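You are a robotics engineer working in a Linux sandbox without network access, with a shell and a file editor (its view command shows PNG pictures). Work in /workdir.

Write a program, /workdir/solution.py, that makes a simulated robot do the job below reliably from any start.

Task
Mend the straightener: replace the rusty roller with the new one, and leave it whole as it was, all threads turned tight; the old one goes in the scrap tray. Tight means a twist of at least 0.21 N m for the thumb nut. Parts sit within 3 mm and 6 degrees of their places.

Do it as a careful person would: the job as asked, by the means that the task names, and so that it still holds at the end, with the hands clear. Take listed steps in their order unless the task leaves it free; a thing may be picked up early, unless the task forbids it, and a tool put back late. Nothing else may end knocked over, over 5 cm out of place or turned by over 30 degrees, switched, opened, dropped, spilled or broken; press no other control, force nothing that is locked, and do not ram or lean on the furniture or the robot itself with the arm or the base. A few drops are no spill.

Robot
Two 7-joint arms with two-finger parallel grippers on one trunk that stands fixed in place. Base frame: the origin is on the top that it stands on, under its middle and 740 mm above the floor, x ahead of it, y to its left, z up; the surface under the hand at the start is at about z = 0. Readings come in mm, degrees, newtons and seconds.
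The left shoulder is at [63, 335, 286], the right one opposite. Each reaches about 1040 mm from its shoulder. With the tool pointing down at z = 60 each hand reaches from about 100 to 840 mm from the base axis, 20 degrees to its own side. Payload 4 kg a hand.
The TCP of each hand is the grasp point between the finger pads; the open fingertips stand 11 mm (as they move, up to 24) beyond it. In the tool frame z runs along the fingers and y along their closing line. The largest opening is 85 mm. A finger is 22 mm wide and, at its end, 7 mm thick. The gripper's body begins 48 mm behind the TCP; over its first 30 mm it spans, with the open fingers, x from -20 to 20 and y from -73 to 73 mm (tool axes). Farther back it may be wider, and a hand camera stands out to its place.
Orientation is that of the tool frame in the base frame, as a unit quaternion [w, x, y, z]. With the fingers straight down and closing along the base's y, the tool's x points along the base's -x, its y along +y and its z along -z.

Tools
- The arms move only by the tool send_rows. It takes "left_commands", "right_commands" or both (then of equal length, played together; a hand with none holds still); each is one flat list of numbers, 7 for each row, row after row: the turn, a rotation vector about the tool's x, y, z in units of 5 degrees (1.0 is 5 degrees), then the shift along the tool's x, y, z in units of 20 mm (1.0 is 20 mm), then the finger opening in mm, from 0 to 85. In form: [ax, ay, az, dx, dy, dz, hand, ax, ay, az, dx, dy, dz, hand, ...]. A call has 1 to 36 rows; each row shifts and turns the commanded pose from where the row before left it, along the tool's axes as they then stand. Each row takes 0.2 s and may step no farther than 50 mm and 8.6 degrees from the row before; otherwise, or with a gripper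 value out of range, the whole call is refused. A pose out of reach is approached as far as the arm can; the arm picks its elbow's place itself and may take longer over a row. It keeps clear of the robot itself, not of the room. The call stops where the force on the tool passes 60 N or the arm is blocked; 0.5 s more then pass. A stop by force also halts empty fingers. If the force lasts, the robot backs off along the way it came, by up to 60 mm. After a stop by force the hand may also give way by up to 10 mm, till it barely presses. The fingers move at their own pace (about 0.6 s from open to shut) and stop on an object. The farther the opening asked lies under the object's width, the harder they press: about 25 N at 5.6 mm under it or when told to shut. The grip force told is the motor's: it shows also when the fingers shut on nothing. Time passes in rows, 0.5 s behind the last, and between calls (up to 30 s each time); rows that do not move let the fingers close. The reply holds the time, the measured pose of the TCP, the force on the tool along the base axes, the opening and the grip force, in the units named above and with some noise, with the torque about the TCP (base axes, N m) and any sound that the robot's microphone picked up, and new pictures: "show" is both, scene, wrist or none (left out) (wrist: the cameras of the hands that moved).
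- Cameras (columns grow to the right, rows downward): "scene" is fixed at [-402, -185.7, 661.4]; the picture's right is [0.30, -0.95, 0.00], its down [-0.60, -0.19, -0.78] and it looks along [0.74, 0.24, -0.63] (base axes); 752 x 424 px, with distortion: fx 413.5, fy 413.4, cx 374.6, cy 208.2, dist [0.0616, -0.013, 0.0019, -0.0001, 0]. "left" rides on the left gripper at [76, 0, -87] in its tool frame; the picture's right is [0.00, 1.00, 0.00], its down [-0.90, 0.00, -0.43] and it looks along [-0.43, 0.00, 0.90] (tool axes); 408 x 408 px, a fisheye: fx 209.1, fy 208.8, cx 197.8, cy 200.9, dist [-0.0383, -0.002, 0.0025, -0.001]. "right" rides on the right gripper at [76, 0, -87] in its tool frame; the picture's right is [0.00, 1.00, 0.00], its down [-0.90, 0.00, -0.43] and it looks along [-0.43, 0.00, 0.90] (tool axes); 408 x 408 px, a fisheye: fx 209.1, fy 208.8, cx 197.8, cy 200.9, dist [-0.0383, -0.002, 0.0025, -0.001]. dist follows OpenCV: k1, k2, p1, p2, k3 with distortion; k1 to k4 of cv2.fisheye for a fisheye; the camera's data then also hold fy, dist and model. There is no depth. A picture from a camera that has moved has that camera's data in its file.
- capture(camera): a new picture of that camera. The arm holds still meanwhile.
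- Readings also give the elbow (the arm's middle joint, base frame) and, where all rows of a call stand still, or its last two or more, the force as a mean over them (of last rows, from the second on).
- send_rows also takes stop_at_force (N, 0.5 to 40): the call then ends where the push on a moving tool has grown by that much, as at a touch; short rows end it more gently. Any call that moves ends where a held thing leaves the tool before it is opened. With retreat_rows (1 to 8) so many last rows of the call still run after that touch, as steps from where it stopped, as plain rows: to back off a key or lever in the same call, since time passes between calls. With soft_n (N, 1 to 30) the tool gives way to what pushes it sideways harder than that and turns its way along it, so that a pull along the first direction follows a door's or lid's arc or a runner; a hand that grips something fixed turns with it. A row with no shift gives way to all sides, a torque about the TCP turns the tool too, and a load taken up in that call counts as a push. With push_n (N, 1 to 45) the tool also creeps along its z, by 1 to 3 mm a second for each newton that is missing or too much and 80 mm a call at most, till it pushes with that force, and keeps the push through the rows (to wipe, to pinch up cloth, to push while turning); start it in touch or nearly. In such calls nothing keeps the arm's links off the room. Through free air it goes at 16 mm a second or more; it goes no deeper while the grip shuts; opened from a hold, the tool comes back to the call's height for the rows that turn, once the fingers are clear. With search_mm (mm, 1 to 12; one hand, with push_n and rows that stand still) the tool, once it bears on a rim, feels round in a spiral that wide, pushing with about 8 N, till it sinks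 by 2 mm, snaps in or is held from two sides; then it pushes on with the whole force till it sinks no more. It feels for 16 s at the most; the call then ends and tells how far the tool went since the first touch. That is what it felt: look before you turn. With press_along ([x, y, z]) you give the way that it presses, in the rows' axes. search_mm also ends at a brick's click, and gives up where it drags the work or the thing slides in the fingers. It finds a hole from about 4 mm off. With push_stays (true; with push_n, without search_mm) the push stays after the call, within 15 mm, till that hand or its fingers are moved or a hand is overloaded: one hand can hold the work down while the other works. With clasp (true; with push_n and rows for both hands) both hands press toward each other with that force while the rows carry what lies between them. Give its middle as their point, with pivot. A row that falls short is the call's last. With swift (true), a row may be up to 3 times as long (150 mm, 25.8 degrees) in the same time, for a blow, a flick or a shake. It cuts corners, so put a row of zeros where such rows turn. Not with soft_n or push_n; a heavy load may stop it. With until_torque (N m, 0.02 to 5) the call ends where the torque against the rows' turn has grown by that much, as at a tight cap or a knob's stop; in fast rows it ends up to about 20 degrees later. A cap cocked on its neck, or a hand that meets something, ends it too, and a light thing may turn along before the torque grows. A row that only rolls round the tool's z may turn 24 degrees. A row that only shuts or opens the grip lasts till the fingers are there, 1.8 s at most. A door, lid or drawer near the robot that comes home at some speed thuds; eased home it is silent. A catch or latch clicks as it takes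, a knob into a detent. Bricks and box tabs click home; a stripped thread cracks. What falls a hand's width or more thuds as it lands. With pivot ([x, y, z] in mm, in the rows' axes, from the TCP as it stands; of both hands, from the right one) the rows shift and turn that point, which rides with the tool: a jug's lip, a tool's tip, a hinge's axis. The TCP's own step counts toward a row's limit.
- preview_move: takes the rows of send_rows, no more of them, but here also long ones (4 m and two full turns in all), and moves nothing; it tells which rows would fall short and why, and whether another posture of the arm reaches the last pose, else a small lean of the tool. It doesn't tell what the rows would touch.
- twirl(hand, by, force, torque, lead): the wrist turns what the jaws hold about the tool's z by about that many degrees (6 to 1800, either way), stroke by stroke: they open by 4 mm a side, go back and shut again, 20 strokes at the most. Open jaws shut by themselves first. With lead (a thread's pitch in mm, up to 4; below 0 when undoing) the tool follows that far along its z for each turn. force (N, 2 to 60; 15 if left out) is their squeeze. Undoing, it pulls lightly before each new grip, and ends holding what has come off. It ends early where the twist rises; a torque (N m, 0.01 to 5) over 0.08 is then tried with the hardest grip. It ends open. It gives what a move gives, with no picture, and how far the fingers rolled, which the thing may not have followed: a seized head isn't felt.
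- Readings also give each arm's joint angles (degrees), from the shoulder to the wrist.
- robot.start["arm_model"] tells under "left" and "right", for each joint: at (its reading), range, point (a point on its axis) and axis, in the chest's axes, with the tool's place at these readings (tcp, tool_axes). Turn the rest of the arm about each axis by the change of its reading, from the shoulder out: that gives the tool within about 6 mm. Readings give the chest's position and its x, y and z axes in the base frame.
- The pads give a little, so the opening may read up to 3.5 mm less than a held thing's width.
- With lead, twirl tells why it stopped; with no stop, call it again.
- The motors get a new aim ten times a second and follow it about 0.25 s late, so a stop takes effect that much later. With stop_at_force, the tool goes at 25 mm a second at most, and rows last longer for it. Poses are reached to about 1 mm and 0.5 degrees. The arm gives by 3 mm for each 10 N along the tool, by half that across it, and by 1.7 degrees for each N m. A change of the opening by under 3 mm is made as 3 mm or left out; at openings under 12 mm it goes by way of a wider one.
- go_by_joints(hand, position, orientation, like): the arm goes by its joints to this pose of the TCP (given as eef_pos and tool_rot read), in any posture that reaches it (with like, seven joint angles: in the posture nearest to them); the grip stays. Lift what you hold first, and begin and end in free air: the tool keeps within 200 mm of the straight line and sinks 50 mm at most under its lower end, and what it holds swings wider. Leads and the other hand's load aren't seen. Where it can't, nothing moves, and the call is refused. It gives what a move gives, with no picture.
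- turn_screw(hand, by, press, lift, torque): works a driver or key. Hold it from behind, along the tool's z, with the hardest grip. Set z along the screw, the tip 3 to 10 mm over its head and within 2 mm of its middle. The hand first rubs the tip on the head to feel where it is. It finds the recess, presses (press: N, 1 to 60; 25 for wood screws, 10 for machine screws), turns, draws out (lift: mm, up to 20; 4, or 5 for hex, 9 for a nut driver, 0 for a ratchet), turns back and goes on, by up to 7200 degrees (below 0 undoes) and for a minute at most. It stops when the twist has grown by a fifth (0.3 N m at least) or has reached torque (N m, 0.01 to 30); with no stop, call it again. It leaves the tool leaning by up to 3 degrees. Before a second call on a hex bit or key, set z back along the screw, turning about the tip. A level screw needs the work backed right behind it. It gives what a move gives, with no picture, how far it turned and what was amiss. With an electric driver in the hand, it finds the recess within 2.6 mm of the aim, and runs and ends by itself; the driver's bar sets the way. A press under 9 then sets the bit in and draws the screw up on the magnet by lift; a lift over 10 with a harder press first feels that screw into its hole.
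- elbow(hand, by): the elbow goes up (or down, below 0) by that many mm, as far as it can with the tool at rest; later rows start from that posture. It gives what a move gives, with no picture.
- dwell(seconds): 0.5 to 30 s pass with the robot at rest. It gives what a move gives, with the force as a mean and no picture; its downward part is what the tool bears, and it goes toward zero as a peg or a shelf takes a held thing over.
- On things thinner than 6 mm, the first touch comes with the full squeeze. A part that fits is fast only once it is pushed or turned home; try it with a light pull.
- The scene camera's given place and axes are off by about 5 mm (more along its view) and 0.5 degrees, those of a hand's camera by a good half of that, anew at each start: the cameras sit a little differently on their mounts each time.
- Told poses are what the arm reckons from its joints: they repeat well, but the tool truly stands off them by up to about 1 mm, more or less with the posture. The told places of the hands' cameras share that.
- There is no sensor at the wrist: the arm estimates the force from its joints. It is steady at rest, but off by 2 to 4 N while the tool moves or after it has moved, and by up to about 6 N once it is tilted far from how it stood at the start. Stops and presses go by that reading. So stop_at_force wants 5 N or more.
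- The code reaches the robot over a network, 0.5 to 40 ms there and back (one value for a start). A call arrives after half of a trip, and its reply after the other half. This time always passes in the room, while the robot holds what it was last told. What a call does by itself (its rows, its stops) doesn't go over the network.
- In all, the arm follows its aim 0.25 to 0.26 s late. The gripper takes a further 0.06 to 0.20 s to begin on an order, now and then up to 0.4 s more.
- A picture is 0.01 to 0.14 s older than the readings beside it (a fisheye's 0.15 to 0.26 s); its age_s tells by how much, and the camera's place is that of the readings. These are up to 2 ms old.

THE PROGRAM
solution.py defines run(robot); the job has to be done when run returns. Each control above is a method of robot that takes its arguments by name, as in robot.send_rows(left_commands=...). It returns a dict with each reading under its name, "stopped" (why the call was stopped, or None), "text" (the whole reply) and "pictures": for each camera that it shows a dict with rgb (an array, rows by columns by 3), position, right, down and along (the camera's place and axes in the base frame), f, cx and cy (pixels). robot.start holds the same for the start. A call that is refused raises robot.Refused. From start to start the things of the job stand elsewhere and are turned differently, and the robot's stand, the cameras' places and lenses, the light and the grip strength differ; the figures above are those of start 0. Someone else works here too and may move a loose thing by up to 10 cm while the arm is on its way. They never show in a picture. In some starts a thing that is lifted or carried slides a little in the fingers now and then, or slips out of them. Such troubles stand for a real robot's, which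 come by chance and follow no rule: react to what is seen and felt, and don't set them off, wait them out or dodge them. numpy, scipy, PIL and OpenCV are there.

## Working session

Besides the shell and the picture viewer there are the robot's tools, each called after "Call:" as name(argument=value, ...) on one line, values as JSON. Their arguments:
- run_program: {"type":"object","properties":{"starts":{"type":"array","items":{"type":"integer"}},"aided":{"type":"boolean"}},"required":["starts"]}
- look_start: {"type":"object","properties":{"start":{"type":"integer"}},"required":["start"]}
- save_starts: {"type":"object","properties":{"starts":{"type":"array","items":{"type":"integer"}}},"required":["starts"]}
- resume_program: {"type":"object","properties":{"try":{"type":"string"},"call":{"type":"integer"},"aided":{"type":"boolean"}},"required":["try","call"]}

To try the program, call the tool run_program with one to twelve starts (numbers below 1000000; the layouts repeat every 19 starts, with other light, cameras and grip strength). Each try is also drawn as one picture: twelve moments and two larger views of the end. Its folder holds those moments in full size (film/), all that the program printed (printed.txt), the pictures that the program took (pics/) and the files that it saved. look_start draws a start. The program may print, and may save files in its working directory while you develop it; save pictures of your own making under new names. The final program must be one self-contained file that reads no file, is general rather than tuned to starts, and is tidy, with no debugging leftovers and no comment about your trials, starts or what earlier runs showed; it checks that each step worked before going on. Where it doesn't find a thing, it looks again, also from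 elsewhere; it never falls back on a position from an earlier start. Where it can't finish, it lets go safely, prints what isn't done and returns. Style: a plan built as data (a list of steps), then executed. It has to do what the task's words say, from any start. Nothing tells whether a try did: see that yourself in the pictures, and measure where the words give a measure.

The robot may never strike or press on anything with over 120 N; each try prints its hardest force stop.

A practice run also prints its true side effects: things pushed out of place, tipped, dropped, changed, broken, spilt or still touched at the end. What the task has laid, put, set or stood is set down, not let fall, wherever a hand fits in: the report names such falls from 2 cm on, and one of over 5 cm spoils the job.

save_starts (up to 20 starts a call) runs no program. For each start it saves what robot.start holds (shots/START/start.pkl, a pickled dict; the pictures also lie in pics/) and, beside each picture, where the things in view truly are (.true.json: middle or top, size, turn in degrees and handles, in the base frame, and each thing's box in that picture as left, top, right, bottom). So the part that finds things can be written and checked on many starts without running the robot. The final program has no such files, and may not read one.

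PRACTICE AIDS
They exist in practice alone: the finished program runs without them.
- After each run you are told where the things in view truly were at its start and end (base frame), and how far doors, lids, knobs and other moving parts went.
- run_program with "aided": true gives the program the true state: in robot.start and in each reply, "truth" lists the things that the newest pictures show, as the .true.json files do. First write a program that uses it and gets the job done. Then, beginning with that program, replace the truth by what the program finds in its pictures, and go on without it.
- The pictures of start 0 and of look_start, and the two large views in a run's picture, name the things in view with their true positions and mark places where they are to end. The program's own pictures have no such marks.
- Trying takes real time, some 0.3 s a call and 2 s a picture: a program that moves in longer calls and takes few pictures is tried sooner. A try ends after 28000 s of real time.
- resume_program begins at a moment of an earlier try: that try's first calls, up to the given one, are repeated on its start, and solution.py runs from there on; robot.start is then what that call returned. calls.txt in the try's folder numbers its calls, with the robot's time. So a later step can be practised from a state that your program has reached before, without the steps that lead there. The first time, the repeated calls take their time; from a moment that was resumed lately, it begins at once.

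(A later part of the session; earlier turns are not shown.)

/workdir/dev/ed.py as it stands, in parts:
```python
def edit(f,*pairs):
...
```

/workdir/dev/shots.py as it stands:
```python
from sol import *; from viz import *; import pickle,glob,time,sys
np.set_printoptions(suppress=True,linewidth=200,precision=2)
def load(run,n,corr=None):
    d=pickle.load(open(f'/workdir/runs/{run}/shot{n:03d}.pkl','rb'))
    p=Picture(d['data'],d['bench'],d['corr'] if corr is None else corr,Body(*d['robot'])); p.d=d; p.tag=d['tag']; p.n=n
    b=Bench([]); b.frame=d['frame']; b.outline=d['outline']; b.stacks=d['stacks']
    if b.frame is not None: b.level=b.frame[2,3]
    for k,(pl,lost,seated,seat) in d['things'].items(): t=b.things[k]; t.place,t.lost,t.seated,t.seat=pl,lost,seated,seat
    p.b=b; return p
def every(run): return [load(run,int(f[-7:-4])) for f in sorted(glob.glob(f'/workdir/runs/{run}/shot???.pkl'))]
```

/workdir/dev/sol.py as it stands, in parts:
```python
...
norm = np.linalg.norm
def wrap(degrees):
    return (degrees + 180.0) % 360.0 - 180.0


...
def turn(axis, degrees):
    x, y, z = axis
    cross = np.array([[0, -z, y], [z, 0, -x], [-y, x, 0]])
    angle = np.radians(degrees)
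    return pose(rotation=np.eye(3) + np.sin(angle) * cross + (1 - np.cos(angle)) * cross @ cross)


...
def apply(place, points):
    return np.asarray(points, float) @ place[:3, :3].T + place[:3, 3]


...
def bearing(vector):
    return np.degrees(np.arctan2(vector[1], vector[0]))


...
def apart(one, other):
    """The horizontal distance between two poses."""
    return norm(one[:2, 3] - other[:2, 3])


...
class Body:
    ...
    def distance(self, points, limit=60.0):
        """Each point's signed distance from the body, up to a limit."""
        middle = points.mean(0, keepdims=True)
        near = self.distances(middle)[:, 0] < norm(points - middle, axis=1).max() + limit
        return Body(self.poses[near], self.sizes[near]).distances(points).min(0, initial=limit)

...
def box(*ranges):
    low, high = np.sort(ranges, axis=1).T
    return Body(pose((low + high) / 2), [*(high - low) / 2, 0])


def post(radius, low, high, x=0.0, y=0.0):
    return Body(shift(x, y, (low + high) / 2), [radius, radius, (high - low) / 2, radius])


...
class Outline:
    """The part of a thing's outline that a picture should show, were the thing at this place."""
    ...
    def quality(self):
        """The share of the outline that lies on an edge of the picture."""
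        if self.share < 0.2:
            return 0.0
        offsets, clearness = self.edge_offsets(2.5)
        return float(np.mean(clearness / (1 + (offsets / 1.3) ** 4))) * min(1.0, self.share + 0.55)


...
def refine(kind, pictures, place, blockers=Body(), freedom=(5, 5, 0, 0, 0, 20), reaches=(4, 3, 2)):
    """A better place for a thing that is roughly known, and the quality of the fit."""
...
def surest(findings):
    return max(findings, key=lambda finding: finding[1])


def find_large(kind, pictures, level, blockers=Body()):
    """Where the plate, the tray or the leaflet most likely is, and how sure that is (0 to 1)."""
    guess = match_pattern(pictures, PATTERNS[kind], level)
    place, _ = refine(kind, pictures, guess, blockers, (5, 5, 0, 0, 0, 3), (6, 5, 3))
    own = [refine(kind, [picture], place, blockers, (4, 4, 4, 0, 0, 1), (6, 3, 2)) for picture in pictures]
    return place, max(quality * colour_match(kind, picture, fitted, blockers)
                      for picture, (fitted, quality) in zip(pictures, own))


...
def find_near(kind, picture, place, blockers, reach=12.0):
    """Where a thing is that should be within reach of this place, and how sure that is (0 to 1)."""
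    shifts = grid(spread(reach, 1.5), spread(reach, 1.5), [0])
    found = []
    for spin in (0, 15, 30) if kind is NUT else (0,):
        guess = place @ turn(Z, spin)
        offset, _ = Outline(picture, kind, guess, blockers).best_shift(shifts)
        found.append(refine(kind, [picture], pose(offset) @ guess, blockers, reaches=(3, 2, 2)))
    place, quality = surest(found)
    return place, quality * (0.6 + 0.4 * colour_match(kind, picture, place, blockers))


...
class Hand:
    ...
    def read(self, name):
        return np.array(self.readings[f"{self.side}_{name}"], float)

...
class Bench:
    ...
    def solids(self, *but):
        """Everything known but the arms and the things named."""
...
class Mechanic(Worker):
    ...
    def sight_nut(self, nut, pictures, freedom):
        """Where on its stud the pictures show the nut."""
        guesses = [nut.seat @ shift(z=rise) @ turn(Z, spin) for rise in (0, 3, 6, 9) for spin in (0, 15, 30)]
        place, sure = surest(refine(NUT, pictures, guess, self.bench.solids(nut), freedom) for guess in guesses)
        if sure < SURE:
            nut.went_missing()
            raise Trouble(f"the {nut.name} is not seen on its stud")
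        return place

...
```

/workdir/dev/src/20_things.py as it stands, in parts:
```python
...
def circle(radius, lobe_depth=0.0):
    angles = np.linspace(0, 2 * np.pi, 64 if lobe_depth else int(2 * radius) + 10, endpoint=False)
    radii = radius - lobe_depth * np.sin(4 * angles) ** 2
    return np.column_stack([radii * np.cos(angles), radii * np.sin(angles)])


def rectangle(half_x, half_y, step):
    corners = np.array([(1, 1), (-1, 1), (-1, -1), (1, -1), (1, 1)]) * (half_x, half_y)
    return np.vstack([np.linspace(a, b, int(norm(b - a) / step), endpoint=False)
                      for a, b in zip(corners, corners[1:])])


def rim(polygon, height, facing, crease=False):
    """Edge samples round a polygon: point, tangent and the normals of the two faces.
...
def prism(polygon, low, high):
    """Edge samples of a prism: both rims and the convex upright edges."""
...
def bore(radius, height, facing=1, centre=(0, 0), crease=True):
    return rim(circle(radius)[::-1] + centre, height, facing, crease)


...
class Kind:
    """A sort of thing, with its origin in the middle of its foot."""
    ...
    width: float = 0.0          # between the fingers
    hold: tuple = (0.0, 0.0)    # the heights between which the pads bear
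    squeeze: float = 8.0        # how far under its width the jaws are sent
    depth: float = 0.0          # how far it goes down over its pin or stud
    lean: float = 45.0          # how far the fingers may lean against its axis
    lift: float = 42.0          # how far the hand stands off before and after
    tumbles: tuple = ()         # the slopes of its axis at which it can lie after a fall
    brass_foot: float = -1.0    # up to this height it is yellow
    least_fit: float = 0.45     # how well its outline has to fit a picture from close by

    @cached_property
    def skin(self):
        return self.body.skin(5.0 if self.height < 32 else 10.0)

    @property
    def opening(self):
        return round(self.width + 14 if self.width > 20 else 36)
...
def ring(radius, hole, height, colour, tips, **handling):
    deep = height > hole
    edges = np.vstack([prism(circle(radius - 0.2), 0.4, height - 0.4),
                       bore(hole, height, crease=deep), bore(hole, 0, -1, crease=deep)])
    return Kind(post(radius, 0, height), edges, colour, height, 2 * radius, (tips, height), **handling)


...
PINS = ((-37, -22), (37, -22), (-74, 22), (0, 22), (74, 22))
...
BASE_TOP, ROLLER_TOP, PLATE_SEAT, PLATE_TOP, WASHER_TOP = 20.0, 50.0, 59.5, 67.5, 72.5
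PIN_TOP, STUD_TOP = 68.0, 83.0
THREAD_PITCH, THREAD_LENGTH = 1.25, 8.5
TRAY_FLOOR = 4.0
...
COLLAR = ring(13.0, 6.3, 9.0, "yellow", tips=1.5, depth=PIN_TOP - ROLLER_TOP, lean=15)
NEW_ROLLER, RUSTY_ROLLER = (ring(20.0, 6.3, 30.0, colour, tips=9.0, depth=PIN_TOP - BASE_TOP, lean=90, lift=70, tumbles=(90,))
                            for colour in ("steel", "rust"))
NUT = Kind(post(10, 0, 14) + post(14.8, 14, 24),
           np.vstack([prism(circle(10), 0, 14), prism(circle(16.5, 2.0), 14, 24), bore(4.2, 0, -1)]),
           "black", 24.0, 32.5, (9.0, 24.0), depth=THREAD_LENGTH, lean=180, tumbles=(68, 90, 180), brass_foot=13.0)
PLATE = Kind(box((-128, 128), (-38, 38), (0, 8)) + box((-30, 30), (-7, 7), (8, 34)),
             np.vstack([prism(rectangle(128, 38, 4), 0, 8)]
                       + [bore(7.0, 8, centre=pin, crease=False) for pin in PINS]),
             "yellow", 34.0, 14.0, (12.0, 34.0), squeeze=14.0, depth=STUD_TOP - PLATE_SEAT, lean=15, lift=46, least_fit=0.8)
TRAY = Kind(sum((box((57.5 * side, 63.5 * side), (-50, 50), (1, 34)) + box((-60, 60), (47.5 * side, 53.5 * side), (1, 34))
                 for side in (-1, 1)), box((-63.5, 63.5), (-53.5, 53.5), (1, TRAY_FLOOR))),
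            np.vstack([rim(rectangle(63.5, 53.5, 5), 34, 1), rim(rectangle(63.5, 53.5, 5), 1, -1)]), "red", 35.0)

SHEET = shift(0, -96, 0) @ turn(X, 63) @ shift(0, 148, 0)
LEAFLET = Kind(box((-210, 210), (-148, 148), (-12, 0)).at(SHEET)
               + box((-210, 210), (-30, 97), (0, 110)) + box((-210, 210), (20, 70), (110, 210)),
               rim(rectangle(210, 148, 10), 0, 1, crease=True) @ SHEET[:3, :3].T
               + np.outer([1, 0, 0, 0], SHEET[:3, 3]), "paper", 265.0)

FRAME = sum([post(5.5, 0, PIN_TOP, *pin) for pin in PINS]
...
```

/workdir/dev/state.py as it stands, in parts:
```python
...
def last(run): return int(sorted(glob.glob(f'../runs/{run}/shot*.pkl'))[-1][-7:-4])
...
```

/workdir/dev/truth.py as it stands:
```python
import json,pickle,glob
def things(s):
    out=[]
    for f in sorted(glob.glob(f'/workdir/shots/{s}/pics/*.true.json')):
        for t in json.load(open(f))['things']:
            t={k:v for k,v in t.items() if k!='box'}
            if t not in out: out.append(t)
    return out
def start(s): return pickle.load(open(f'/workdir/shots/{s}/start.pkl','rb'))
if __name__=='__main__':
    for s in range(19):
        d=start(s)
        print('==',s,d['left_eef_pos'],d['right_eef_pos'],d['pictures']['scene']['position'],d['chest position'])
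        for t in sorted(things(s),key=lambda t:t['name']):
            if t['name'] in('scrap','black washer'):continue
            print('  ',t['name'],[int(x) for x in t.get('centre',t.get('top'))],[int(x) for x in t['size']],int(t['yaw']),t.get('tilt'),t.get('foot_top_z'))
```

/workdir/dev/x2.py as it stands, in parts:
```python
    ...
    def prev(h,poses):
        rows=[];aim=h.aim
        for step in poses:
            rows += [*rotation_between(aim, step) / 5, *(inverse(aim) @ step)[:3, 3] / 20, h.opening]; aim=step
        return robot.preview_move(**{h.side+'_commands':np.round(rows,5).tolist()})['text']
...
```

```bash
cd /workdir/dev && cat > mv2.py <<'E'
from state import *
for r in sorted(sum((glob.glob(f'../runs/{a}*') for a in sys.argv[1:]),[])):
    run=os.path.basename(r); prev={}; out=[]
    for n in range(12,last(run)+1):
        d=pickle.load(open(f'{r}/shot{n:03d}.pkl','rb')); held=[v[2] for v in d['hands'].values()]
        for k,(pl,lost,seated,seat) in d['things'].items():
            if pl is None or lost: continue
            if k in held or seated: prev.pop(k,None); continue
            if k in prev and apart(prev[k],pl)>15:
                b=load(run,n).b; t=b.things[k]
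                out.append(f"{k} @{n} by {apart(prev[k],pl):.0f} clear {b.solids(t).distance(apply(pl,t.kind.skin)).min():.0f}")
            prev[k]=pl
    if out: print(run,'; '.join(out), 'SLIP' if 'slipped' in open(r+'/log.txt').read() else '')
E
python3 mv2.py 025 026 027; sleep 500; cat mc2.txt
```

```text
025_start10 first washer @47 by 84 clear 60 
025_start11 second washer @53 by 31 clear 5 SLIP
025_start12 second washer @47 by 67 clear 38 
025_start17 first washer @44 by 62 clear 34 
025_start18 first washer @47 by 86 clear 48 
026_start19 second nut @54 by 64 clear 28 SLIP
026_start33 first nut @52 by 57 clear 37 
026_start35 tray @49 by 17 clear 5 
027_start24 collar @42 by 59 clear 25 
027_start29 first nut @52 by 96 clear 37 
027_start34 new roller @38 by 20 clear 45 SLIP
36 025_start15 15 put the second washer back: ["the second washer is out of the hand's reach", 'no hand can take the second washer'] [('second washer', [50.0, -304.0], 19)] 17
95 027_start37 18 put the plate back: ["the plate is out of the hand's reach", 'no hand can take the plate'] [('plate', [-39.0, -160.0], 39), ('plate', [-126.0, -169.0], 30)] 14
```

```bash
cd /workdir/dev && for r in ../runs/02[567]*; do echo -n "$(basename $r | sed s/_start/:/) "; grep -B1 "sight tray" $r/log.txt | tr '\n' ' ' | sed -E 's/near red moved//g; s/sight tray (True|False) \[[^]]*\]/\1/g; s/tilt [0-9/]*//g; s/ +/ /g' | cut -c1-110; echo; done | grep -v "^$"; cat mc2.txt | tail -4
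```

```text
025:10  [4.56 0.32 0. ] sure 0.89 True err [1.01 0.73 0.4 ] 
025:11  [1.69 5.32 0. ] sure 0.81 True err [-0.24 6.26 0.1 ] 
025:12  [ 5.3 -2.81 0. ] sure 0.73 True err [ 3.13 -2.68 0.4 ] 
025:14  [0.96 1.3 0. ] sure 0.89 True 
025:15  [0.24 0.65 0. ] sure 0.87 True 
025:16  [-7.05 4.69 0. ] sure 0.61 True err [-0.96 2.64 0.8 ] -- [-1.35 0.08 0. ] sure 0.63 True err [-2.32 2.72 0.8 
025:17  [-4.99 -0.05 0. ] sure 0.77 True 
025:18  [2.93 3.76 0. ] sure 0.94 True err [ 0.32 1.94 -0.2 ] 
025:3  [-1.28 1.52 0. ] sure 0.93 True err [ 1.07 0.5 -0.3 ] 
025:9  [ 3.82 -0.45 0. ] sure 0.80 True err [2.6 0.3 0.5] 
026:19  [2.78 2.92 0. ] sure 0.71 True 
026:20  [ 4.48 -0.24 0. ] sure 0.89 True err [ 2. -1.27 0.9 ] 
026:21  [4.79 4.97 0. ] sure 0.87 True err [1.34 0.81 0.4 ] -- [0.09 0.05 0. ] sure 0.86 True err [1.43 0.86 0.4 ] 
026:22  [0.38 7.14 0. ] sure 0.87 True err [ 0.91 0.94 -0.4 ] -- [ 0.23 -0.11 0. ] sure 0.92 True err [ 1.15 0.83 -0.
026:23  [-1.36 4.05 0. ] sure 0.76 True err [-0.18 1.23 0.4 ] 
026:24 
026:25  [ 1.36 -1.27 0. ] sure 0.88 True err [1.06 0.48 0.5 ] 
026:26  [ 2.9 -0.45 0. ] sure 0.86 True err [ 1.18 -1.01 0.5 ] 
026:27  [ 3.9 -4.01 0. ] sure 0.84 True err [ 0.71 0.07 -0.1 ] 
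026:32  [1.62 3.39 0. ] sure 0.93 True err [ 0.18 1.84 -0. ] 
026:33  [1.49 2.74 0. ] sure 0.82 True 
026:35  [-13.86 9.01 0. ] sure 0.51 True err [-6.51 -2.41 0.9 ] -- [-5.16 4.18 0. ] sure 0.56 True err [-11.68 1.77 0
027:22  [0.75 7.25 0. ] sure 0.85 True err [ 1.13 0.86 -0.1 ] -- [ 0.25 -0.2 0. ] sure 0.87 True err [ 1.38 0.66 -0.1
027:24  [0.58 2.13 0. ] sure 0.82 True err [0.9 1.22 0.3 ] 
027:25  [ 1.01 -1.24 0. ] sure 0.87 True err [0.59 0.77 0.3 ] 
027:28  [4.83 3.95 0. ] sure 0.86 True err [ 2.35 -0.66 0.7 ] -- [ 0.33 -0.1 0. ] sure 0.80 True err [ 2.68 -0.76 0.7
027:29  [ 0.61 -2.52 0. ] sure 0.91 True err [1.78 0.43 0.3 ] 
027:30  [ 1.42 -0.76 0. ] sure 0.78 True err [ 0.44 -0.96 -0. ] 
027:31  [6.57 6.26 0. ] sure 0.61 True err [ 0.47 3.5 -0.2 ] -- [0.17 0.3 0. ] sure 0.64 True err [ 0.64 3.8 -0.2 ] 
027:34  [2.31 4.54 0. ] sure 0.87 True 
027:36  [4.12 3.9 0. ] sure 0.73 True 
027:37  [4.1 7.25 0. ] sure 0.89 True err [ 2. -1.09 -0.1 ] -- [0.41 0.23 0. ] sure 0.80 True 
36 025_start15 15 put the second washer back: ["the second washer is out of the hand's reach", 'no hand can take the second washer'] [('second washer', [50.0, -304.0], 19)] 17
95 027_start37 18 put the plate back: ["the plate is out of the hand's reach", 'no hand can take the plate'] [('plate', [-39.0, -160.0], 39), ('plate', [-126.0, -169.0], 30)] 14
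```

```bash
cd /workdir/dev && grep -B3 "sight tray" ../runs/026_start35/log.txt | grep shot; grep -B4 "sight tray" ../runs/026_start35/log.txt ../runs/025_start11/log.txt | grep shot;  grep -B2 "found tray" ../runs/026_start35/log.txt; python3 show.py size=470 026_start35 48 49 025_start11 32
```

```text
../runs/026_start35/log.txt-  shot 48 right measure_grip<hover<scrap<attempt
../runs/026_start35/log.txt-  shot 49 right measure_grip<hover<scrap<attempt
../runs/026_start35/log.txt-  shot 50 right measure_grip<hover<scrap<attempt
../runs/025_start11/log.txt-  shot 32 right measure_grip<hover<scrap<attempt
    large red [ 31.35 177.58  -2.6 ] 49.4 sure 0.77
    search tray False [6, 7, 8, 9, 3, 4, 5, 0, 1, 2] (array([ 31.35, 177.58,   0.  ]), 0) sure 0.77 cpu 0.8
    found tray [ 31.35 177.58  -2.6 ] err [  7.35 -11.42   0.9 ] tilt 0/0
```

View /workdir/dev/v.png

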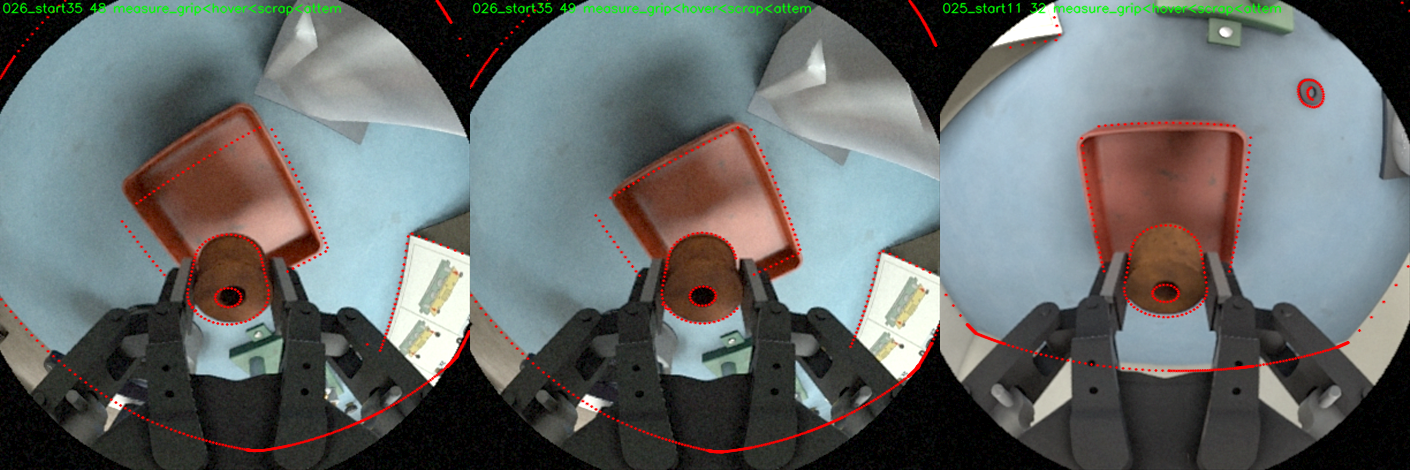

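```bash
cd /workdir/dev && cat > e.py <<'E'
from ed import edit
edit('20_things.py',
("""    least_fit: float""","""    spins: tuple = (0,)         # the turns about its axis that look much alike
    least_fit: float"""),
("NEW_ROLLER, RUSTY_ROLLER =","SHEET =",
'''NEW_ROLLER, RUSTY_ROLLER = (
    ring(20.0, 6.3, 30.0, colour, tips=9.0, depth=PIN_TOP - BASE_TOP, lean=90, lift=70, tumbles=(90,))
    for colour in ("steel", "rust"))
NUT = Kind(post(10, 0, 14) + post(14.8, 14, 24),
           np.vstack([prism(circle(10), 0, 14), prism(circle(16.5, 2.0), 14, 24), bore(4.2, 0, -1)]),
           "black", 24.0, width=32.5, hold=(9.0, 24.0), depth=THREAD_LENGTH, lean=180,
           tumbles=(68, 90, 180), brass_foot=13.0, spins=(0, 15, 30))
PLATE = Kind(box((-128, 128), (-38, 38), (0, 8)) + box((-30, 30), (-7, 7), (8, 34)),
             np.vstack([prism(rectangle(128, 38, 4), 0, 8)]
                       + [bore(7.0, 8, centre=pin, crease=False) for pin in PINS]),
             "yellow", 34.0, width=14.0, hold=(12.0, 34.0), squeeze=14.0, depth=STUD_TOP - PLATE_SEAT,
             lift=46, least_fit=0.8)
TRAY = Kind(sum((box((57.5 * side, 63.5 * side), (-50, 50), (1, 34))
                 + box((-60, 60), (47.5 * side, 53.5 * side), (1, 34)) for side in (-1, 1)),
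                box((-63.5, 63.5), (-53.5, 53.5), (1, TRAY_FLOOR))),
            np.vstack([rim(rectangle(63.5, 53.5, 5), 34, 1), rim(rectangle(63.5, 53.5, 5), 1, -1)]),
            "red", 35.0, spins=(0, -6, 6, 90))

'''))
edit('40_finding.py',
("""    place, _ = refine(kind, pictures, guess, blockers, (5, 5, 0, 0, 0, 3), (6, 5, 3))
""","""    place, _ = surest(refine(kind, pictures, guess @ turn(Z, spin), blockers, (5, 5, 0, 0, 0, 3), (6, 5, 3))
                      for spin in kind.spins)
"""),
("for spin in (0, 15, 30) if kind is NUT else (0,):","for spin in kind.spins:"))
edit('70_job.py',("for spin in (0, 15, 30)]","for spin in NUT.spins]"))
E
python3 e.py; ./build.sh sol.py; cat > t.py <<'E'
from state import *
for r in sorted(glob.glob('../runs/02[567]*')):
    run=os.path.basename(r); out=''
    for n in range(25,last(run)+1):
        d=pickle.load(open(f'{r}/shot{n:03d}.pkl','rb'))
        if d['tag'].startswith('measure_grip<hover<scrap'):
            p=load(run,n); t=p.b.things['tray']; pl,s=find_near(TRAY,p,t.place,p.b.solids(t))
            T=[x for x in d['truth'] if x['name']=='scrap tray']
            print(run[9:],'%.2f'%s,round(norm(pl[:2,3]-T[0]['centre'][:2])) if T else '-',round(wrap(bearing(pl[:3,0])-bearing(t.place[:3,0]))),end=' | '); break
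E
python3 t.py; cat mc2.txt | tail -n +3
```

```text
10 0.89 1 -1 | 11 0.81 6 1 | 12 0.74 4 0 | 14 0.89 - 0 | 15 0.87 - 1 | 16 0.62 3 0 | 17 0.74 - 0 | 18 0.94 2 -1 | 3 0.93 1 0 | 9 0.81 3 0 | 19 0.70 - -1 | 20 0.89 2 0 | 21 0.87 2 0 | 22 0.87 1 0 | 23 0.82 1 -1 | 25 0.90 1 -1 | 26 0.86 2 1 | 27 0.84 1 1 | 32 0.93 2 -1 | 33 0.82 - 0 | 35 0.80 2 90 | 22 0.85 1 0 | 24 0.81 2 0 | 25 0.86 1 -1 | 28 0.86 2 1 | 29 0.91 2 0 | 30 0.78 1 0 | 31 0.58 15 90 | 34 0.87 - 0 | 36 0.76 - -1 | 37 0.89 2 0 | 
```

```bash
cd /workdir/dev && cat viz.py | head -30; cat > t2.py <<'E'
from state import *
ims=[]
for run in('027_start31','025_start16','025_start11'):
    for n in range(25,last(run)+1):
        d=pickle.load(open(f'../runs/{run}/shot{n:03d}.pkl','rb'))
        if d['tag'].startswith('measure_grip<hover<scrap'):
            p=load(run,n); t=p.b.things['tray']; TRAY.spins=(0,); pl,s=find_near(TRAY,p,t.place,p.b.solids(t)); o=Outline(p,TRAY,pl,p.b.solids(t))
            print(run,d['camera'],list(d['hands']),s,o.quality(),o.share)
            im=cv2.resize(np.ascontiguousarray(p.lens['rgb']),None,fx=2.4,fy=2.4,interpolation=cv2.INTER_CUBIC)
            for q in o.pixels: cv2.circle(im,tuple(((q+.5)*2.4).astype(int)),1,(0,255,0),-1)
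            ims.append(im[200:720,220:740]); break
cv2.imwrite('v.png',np.hstack(ims)[...,::-1])
E
python3 t2.py
```

```text
import cv2,numpy as np
def draw(pic,outs,size=260,half=None,text='',centre=None):
    px=np.vstack([o.pixels for o in outs]) if outs else np.zeros((0,2))
    if len(px)==0: px=np.array([[0,0],[408,408.]])
    c=(px.min(0)+px.max(0))/2 if centre is None else centre; half=half or (np.ptp(px,axis=0).max()/2+10); k=size/2/half
    M=np.array([[k,0,size/2-k*c[0]],[0,k,size/2-k*c[1]]])
    im=cv2.warpAffine(np.asarray(pic.lens['rgb']),M,(size,size),flags=cv2.INTER_CUBIC).astype(float)
    im=(255*(im/max(np.percentile(im,99.5),1)).clip(0,1)**.7).astype(np.uint8)
    for o in outs:
        for p in o.pixels@M[:,:2].T+M[:,2]: cv2.circle(im,(int(p[0]*16),int(p[1]*16)),12,(255,0,0),-1,cv2.LINE_AA,4)
    for i,t in enumerate(text.split('\n')): cv2.putText(im,t,(2,12+13*i),0,.42,(0,255,0),1,cv2.LINE_AA)
    return im
def sheet(tiles,cols,f='/workdir/dev/v.png'):
    tiles=list(tiles)+[tiles[0]*0]*(-len(tiles)%cols)
    cv2.imwrite(f,np.vstack([np.hstack(tiles[i:i+cols]) for i in range(0,len(tiles),cols)])[...,::-1])
027_start31 right ['left', 'right'] 0.43550544463887925 0.43551406291433614 0.7608695652173914
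025_start16 right ['left', 'right'] 0.6213427330325757 0.621868480721021 0.7391304347826086
025_start11 right ['right', 'left'] 0.8098767379717634 0.8098791998724264 0.7065217391304348
```

View /workdir/dev/v.png

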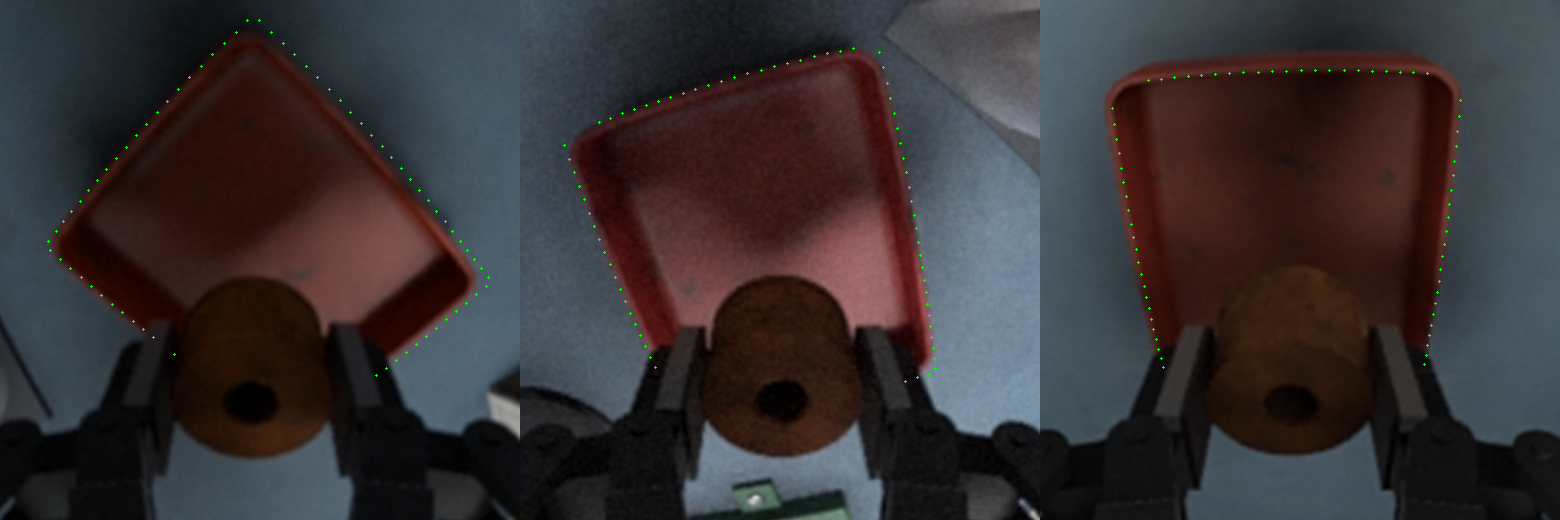

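```bash
cd /workdir/dev && cat mc2.txt | tail -30; cat t.py; cat src/20_things.py; wc -l src/*
```

```text
36 025_start15 15 put the second washer back: ["the second washer is out of the hand's reach", 'no hand can take the second washer'] [('second washer', [50.0, -304.0], 19)] 17
95 027_start37 18 put the plate back: ["the plate is out of the hand's reach", 'no hand can take the plate'] [('plate', [-39.0, -160.0], 39), ('plate', [-126.0, -169.0], 30)] 14
from state import *
for r in sorted(glob.glob('../runs/02[567]*')):
    run=os.path.basename(r); out=''
    for n in range(25,last(run)+1):
        d=pickle.load(open(f'{r}/shot{n:03d}.pkl','rb'))
        if d['tag'].startswith('measure_grip<hover<scrap'):
            p=load(run,n); t=p.b.things['tray']; pl,s=find_near(TRAY,p,t.place,p.b.solids(t))
            T=[x for x in d['truth'] if x['name']=='scrap tray']
            print(run[9:],'%.2f'%s,round(norm(pl[:2,3]-T[0]['centre'][:2])) if T else '-',round(wrap(bearing(pl[:3,0])-bearing(t.place[:3,0]))),end=' | '); break
# ---------------------------------------------------------------- the things

def circle(radius, lobe_depth=0.0):
    angles = np.linspace(0, 2 * np.pi, 64 if lobe_depth else int(2 * radius) + 10, endpoint=False)
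    radii = radius - lobe_depth * np.sin(4 * angles) ** 2
    return np.column_stack([radii * np.cos(angles), radii * np.sin(angles)])


def rectangle(half_x, half_y, step):
    corners = np.array([(1, 1), (-1, 1), (-1, -1), (1, -1), (1, 1)]) * (half_x, half_y)
    return np.vstack([np.linspace(a, b, int(norm(b - a) / step), endpoint=False)
                      for a, b in zip(corners, corners[1:])])


def rim(polygon, height, facing, crease=False):
    """Edge samples round a polygon: point, tangent and the normals of the two faces.

    An edge counts as seen where only one of its faces looks at the camera.
    A crease is seen wherever its flat face does.
    """
    points = np.column_stack([polygon, np.full(len(polygon), height)])
    following = np.roll(points, -1, 0)
    tangents = unit(following - points)
    flat, side = np.tile(facing * Z, (len(points), 1)), np.cross(tangents, Z)
    return np.stack([(points + following) / 2, tangents, flat, 0.01 * side - flat if crease else side], 1)


def prism(polygon, low, high):
    """Edge samples of a prism: both rims and the convex upright edges."""
    top = rim(polygon, high, 1)
    upright = [((*corner, z), Z, before, after)
               for corner, before, after in zip(polygon, np.roll(top[:, 3], 1, 0), top[:, 3])
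               if np.cross(before, after)[2] > 1e-6 for z in np.arange(low + 2, high - 1, 3.5)]
    return np.vstack([top, rim(polygon, low, -1), np.reshape(upright, (-1, 4, 3))])


def bore(radius, height, facing=1, centre=(0, 0), crease=True):
    return rim(circle(radius)[::-1] + centre, height, facing, crease)


# Grips for a thing on its side or head, by their tilt: a point of the pads
# (across, and back from the tips) meets its axis at a share of its height.
STEEP_GRIPS = {90: (0, 8, 0.7), 135: (11, 0, 0.96), 180: (0, 0, 0.96)}


@dataclass(eq=False)
class Kind:
    """A sort of thing, with its origin in the middle of its foot."""
    body: Body
    edges: np.ndarray
    colour: str
    height: float
    width: float = 0.0          # between the fingers
    hold: tuple = (0.0, 0.0)    # the heights between which the pads bear
    squeeze: float = 8.0        # how far under its width the jaws are sent
    depth: float = 0.0          # how far it goes down over its pin or stud
    lean: float = 45.0          # how far the fingers may lean against its axis
    lift: float = 42.0          # how far the hand stands off before and after
    tumbles: tuple = ()         # the slopes of its axis at which it can lie after a fall
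    brass_foot: float = -1.0    # up to this height it is yellow
    spins: tuple = (0,)         # the turns about its axis that look much alike
    least_fit: float = 0.45     # how well its outline has to fit a picture from close by

    @cached_property
    def skin(self):
        return self.body.skin(5.0 if self.height < 32 else 10.0)

    @property
    def opening(self):
        return round(self.width + 14 if self.width > 20 else 36)

    def resting(self, angle):
        """Its pose when it lies on the origin with its axis at this slope."""
        place = turn(Y, angle) @ shift(z=-self.height / 2)
        return shift(z=-apply(place, self.edges[:, 0])[:, 2].min()) @ place

    @cached_property
    def attitudes(self):
        """The poses in which it can lie on the origin."""
        return [turn(Z, yaw) @ self.resting(angle) for angle in (0, *self.tumbles)
                for yaw in (range(0, 360, 20) if angle % 180 else [0])]

    def grip(self, tilt):
        """The thing's pose in the tool frame when the fingers lean so far against its axis."""
        if abs(tilt) in STEEP_GRIPS:
            across, back, share = STEEP_GRIPS[abs(tilt)]
            on_pad = shift(across * np.sign(tilt), 0, finger_reach(self.width) - back)
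            return on_pad @ inverse(pointing_down(share * self.height * Z, 0, tilt))
        tips = self.hold[0] + 11 * abs(np.sin(np.radians(tilt)))
        middle = (tips + self.hold[1]) / 2
        beyond = (middle - tips) / np.cos(np.radians(tilt)) - finger_reach(self.width)
        return inverse(pointing_down(middle * Z, 0, tilt) @ shift(z=beyond))

    @cached_property
    def makeshift_grips(self):
        """Grips at many tilts and off the pads' middle, as long as the pads still bear on its widest part."""
        pad = box((-11, 11), (-1, 1), (-14, finger_reach(self.width)))
        widest = grid([-2, 2], [0], [self.hold[1] - 1.5])
        grips = [self.grip(tilt) @ shift(aside) for tilt in spread(45, 7.5) for aside in (-7.5, 0, 7.5)]
        return [grip for grip in grips if pad.distance(apply(grip, widest)).max() < 0]


def ring(radius, hole, height, colour, tips, **handling):
    deep = height > hole
    edges = np.vstack([prism(circle(radius - 0.2), 0.4, height - 0.4),
                       bore(hole, height, crease=deep), bore(hole, 0, -1, crease=deep)])
    return Kind(post(radius, 0, height), edges, colour, height, 2 * radius, (tips, height), **handling)


# Places and heights in the straightener's frame: origin on the bench, x along it.
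PINS = ((-37, -22), (37, -22), (-74, 22), (0, 22), (74, 22))
STUDS = ((-112, -22), (112, -22))
BASE_TOP, ROLLER_TOP, PLATE_SEAT, PLATE_TOP, WASHER_TOP = 20.0, 50.0, 59.5, 67.5, 72.5
PIN_TOP, STUD_TOP = 68.0, 83.0
THREAD_PITCH, THREAD_LENGTH = 1.25, 8.5
TRAY_FLOOR = 4.0

WASHER = ring(12.0, 5.3, 5.0, "black", tips=0.8, depth=STUD_TOP - PLATE_TOP, lean=8)
COLLAR = ring(13.0, 6.3, 9.0, "yellow", tips=1.5, depth=PIN_TOP - ROLLER_TOP, lean=15)
NEW_ROLLER, RUSTY_ROLLER = (
    ring(20.0, 6.3, 30.0, colour, tips=9.0, depth=PIN_TOP - BASE_TOP, lean=90, lift=70, tumbles=(90,))
    for colour in ("steel", "rust"))
NUT = Kind(post(10, 0, 14) + post(14.8, 14, 24),
           np.vstack([prism(circle(10), 0, 14), prism(circle(16.5, 2.0), 14, 24), bore(4.2, 0, -1)]),
           "black", 24.0, width=32.5, hold=(9.0, 24.0), depth=THREAD_LENGTH, lean=180,
           tumbles=(68, 90, 180), brass_foot=13.0, spins=(0, 15, 30))
PLATE = Kind(box((-128, 128), (-38, 38), (0, 8)) + box((-30, 30), (-7, 7), (8, 34)),
             np.vstack([prism(rectangle(128, 38, 4), 0, 8)]
                       + [bore(7.0, 8, centre=pin, crease=False) for pin in PINS]),
             "yellow", 34.0, width=14.0, hold=(12.0, 34.0), squeeze=14.0, depth=STUD_TOP - PLATE_SEAT,
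             lift=46, least_fit=0.8)
TRAY = Kind(sum((box((57.5 * side, 63.5 * side), (-50, 50), (1, 34))
                 + box((-60, 60), (47.5 * side, 53.5 * side), (1, 34)) for side in (-1, 1)),
                box((-63.5, 63.5), (-53.5, 53.5), (1, TRAY_FLOOR))),
            np.vstack([rim(rectangle(63.5, 53.5, 5), 34, 1), rim(rectangle(63.5, 53.5, 5), 1, -1)]),
            "red", 35.0, spins=(0, -6, 6, 90))

SHEET = shift(0, -96, 0) @ turn(X, 63) @ shift(0, 148, 0)
LEAFLET = Kind(box((-210, 210), (-148, 148), (-12, 0)).at(SHEET)
               + box((-210, 210), (-30, 97), (0, 110)) + box((-210, 210), (20, 70), (110, 210)),
               rim(rectangle(210, 148, 10), 0, 1, crease=True) @ SHEET[:3, :3].T
               + np.outer([1, 0, 0, 0], SHEET[:3, 3]), "paper", 265.0)

FRAME = sum([post(5.5, 0, PIN_TOP, *pin) for pin in PINS]
            + [post(9, 0, PLATE_SEAT, *stud) + post(4, 0, STUD_TOP, *stud) for stud in STUDS],
            box((-135, 135), (-48, 48), (0, BASE_TOP)) + box((-158, 158), (-12, 12), (0, 7)))
MAST = (post(55, -20, 95) + box((-120, 74), (-28, 28), (85, 118))
        + rod((0, 0, 112), (-200, 0, 800), 22) + box((-290, -130), (-90, 90), (760, 900))
        + box((5, 115), (275, 385), (-20, 3)) + box((5, 115), (-385, -275), (-20, 3)))
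MAST_MARGIN = rod((-84, 0, 400), (-200, 0, 800), 70)


@dataclass(eq=False)
class Thing:
    """One thing on the bench, and what is known of it."""
    name: str
    kind: Kind
    place: np.ndarray = None    # where it was last seen or left
    seat: np.ndarray = None     # its place in the straightener
    seated: bool = False
    lost: bool = True
    fallen: bool = False        # it may lie on anything, any way up

    def went_missing(self):
        self.seated, self.lost, self.fallen = False, True, True

    def found_at(self, place):
        self.place, self.lost, self.fallen = place, False, False
        if self.seat is not None and apart(place, self.seat) < 6 and slope(place[:3, 2]) < 4:
            self.seated = abs(place[2, 3] - self.seat[2, 3]) < (THREAD_LENGTH + 3 if self.kind is NUT else 2)
        if self.seated:
            self.place = self.seat


def finger_reach(opening):
    """How far the fingertips stand beyond the TCP."""
    return np.sqrt(57.15 ** 2 - (opening / 2 - 5.3) ** 2) - 33.0


@lru_cache(maxsize=None)
def gripper(opening):
    """The hand in the tool frame: its body, and points on its fingers and on the rest."""
    tip, inner, span = finger_reach(opening), opening / 2, 63 + opening / 8.5
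    fingers = Body()
    rest = (box((-18, 18), (-span, span), (-90, -48)) + post(39, -142, -68) + post(37, -230, -142)
            + box((35, 70), (-45, 45), (-163, -140))
            + box((-14, 14), (-14, 14), (-28, 0)).at(shift(76, 0, -87) @ turn(Y, -25.5)))
    for side in (-1, 1):
        fingers += box((-11, 11), (side * inner, side * (inner + 7.5)), (tip - 38, tip))
        fingers += box((-6, 6), (side * inner, side * (inner + 13)), (tip - 38, tip - 12))
        rest += box((-17, 17), (side * inner, side * (inner + 31)), (tip - 72, tip - 36))
    return fingers + rest, fingers.skin(6.0), rest.skin(15.0)
  180 src/10_geometry.py
  192 src/20_things.py
   82 src/25_arm.py
  223 src/30_vision.py
  145 src/40_finding.py
  133 src/50_hand.py
  257 src/60_bench.py
  674 src/70_job.py
 1886 total
```

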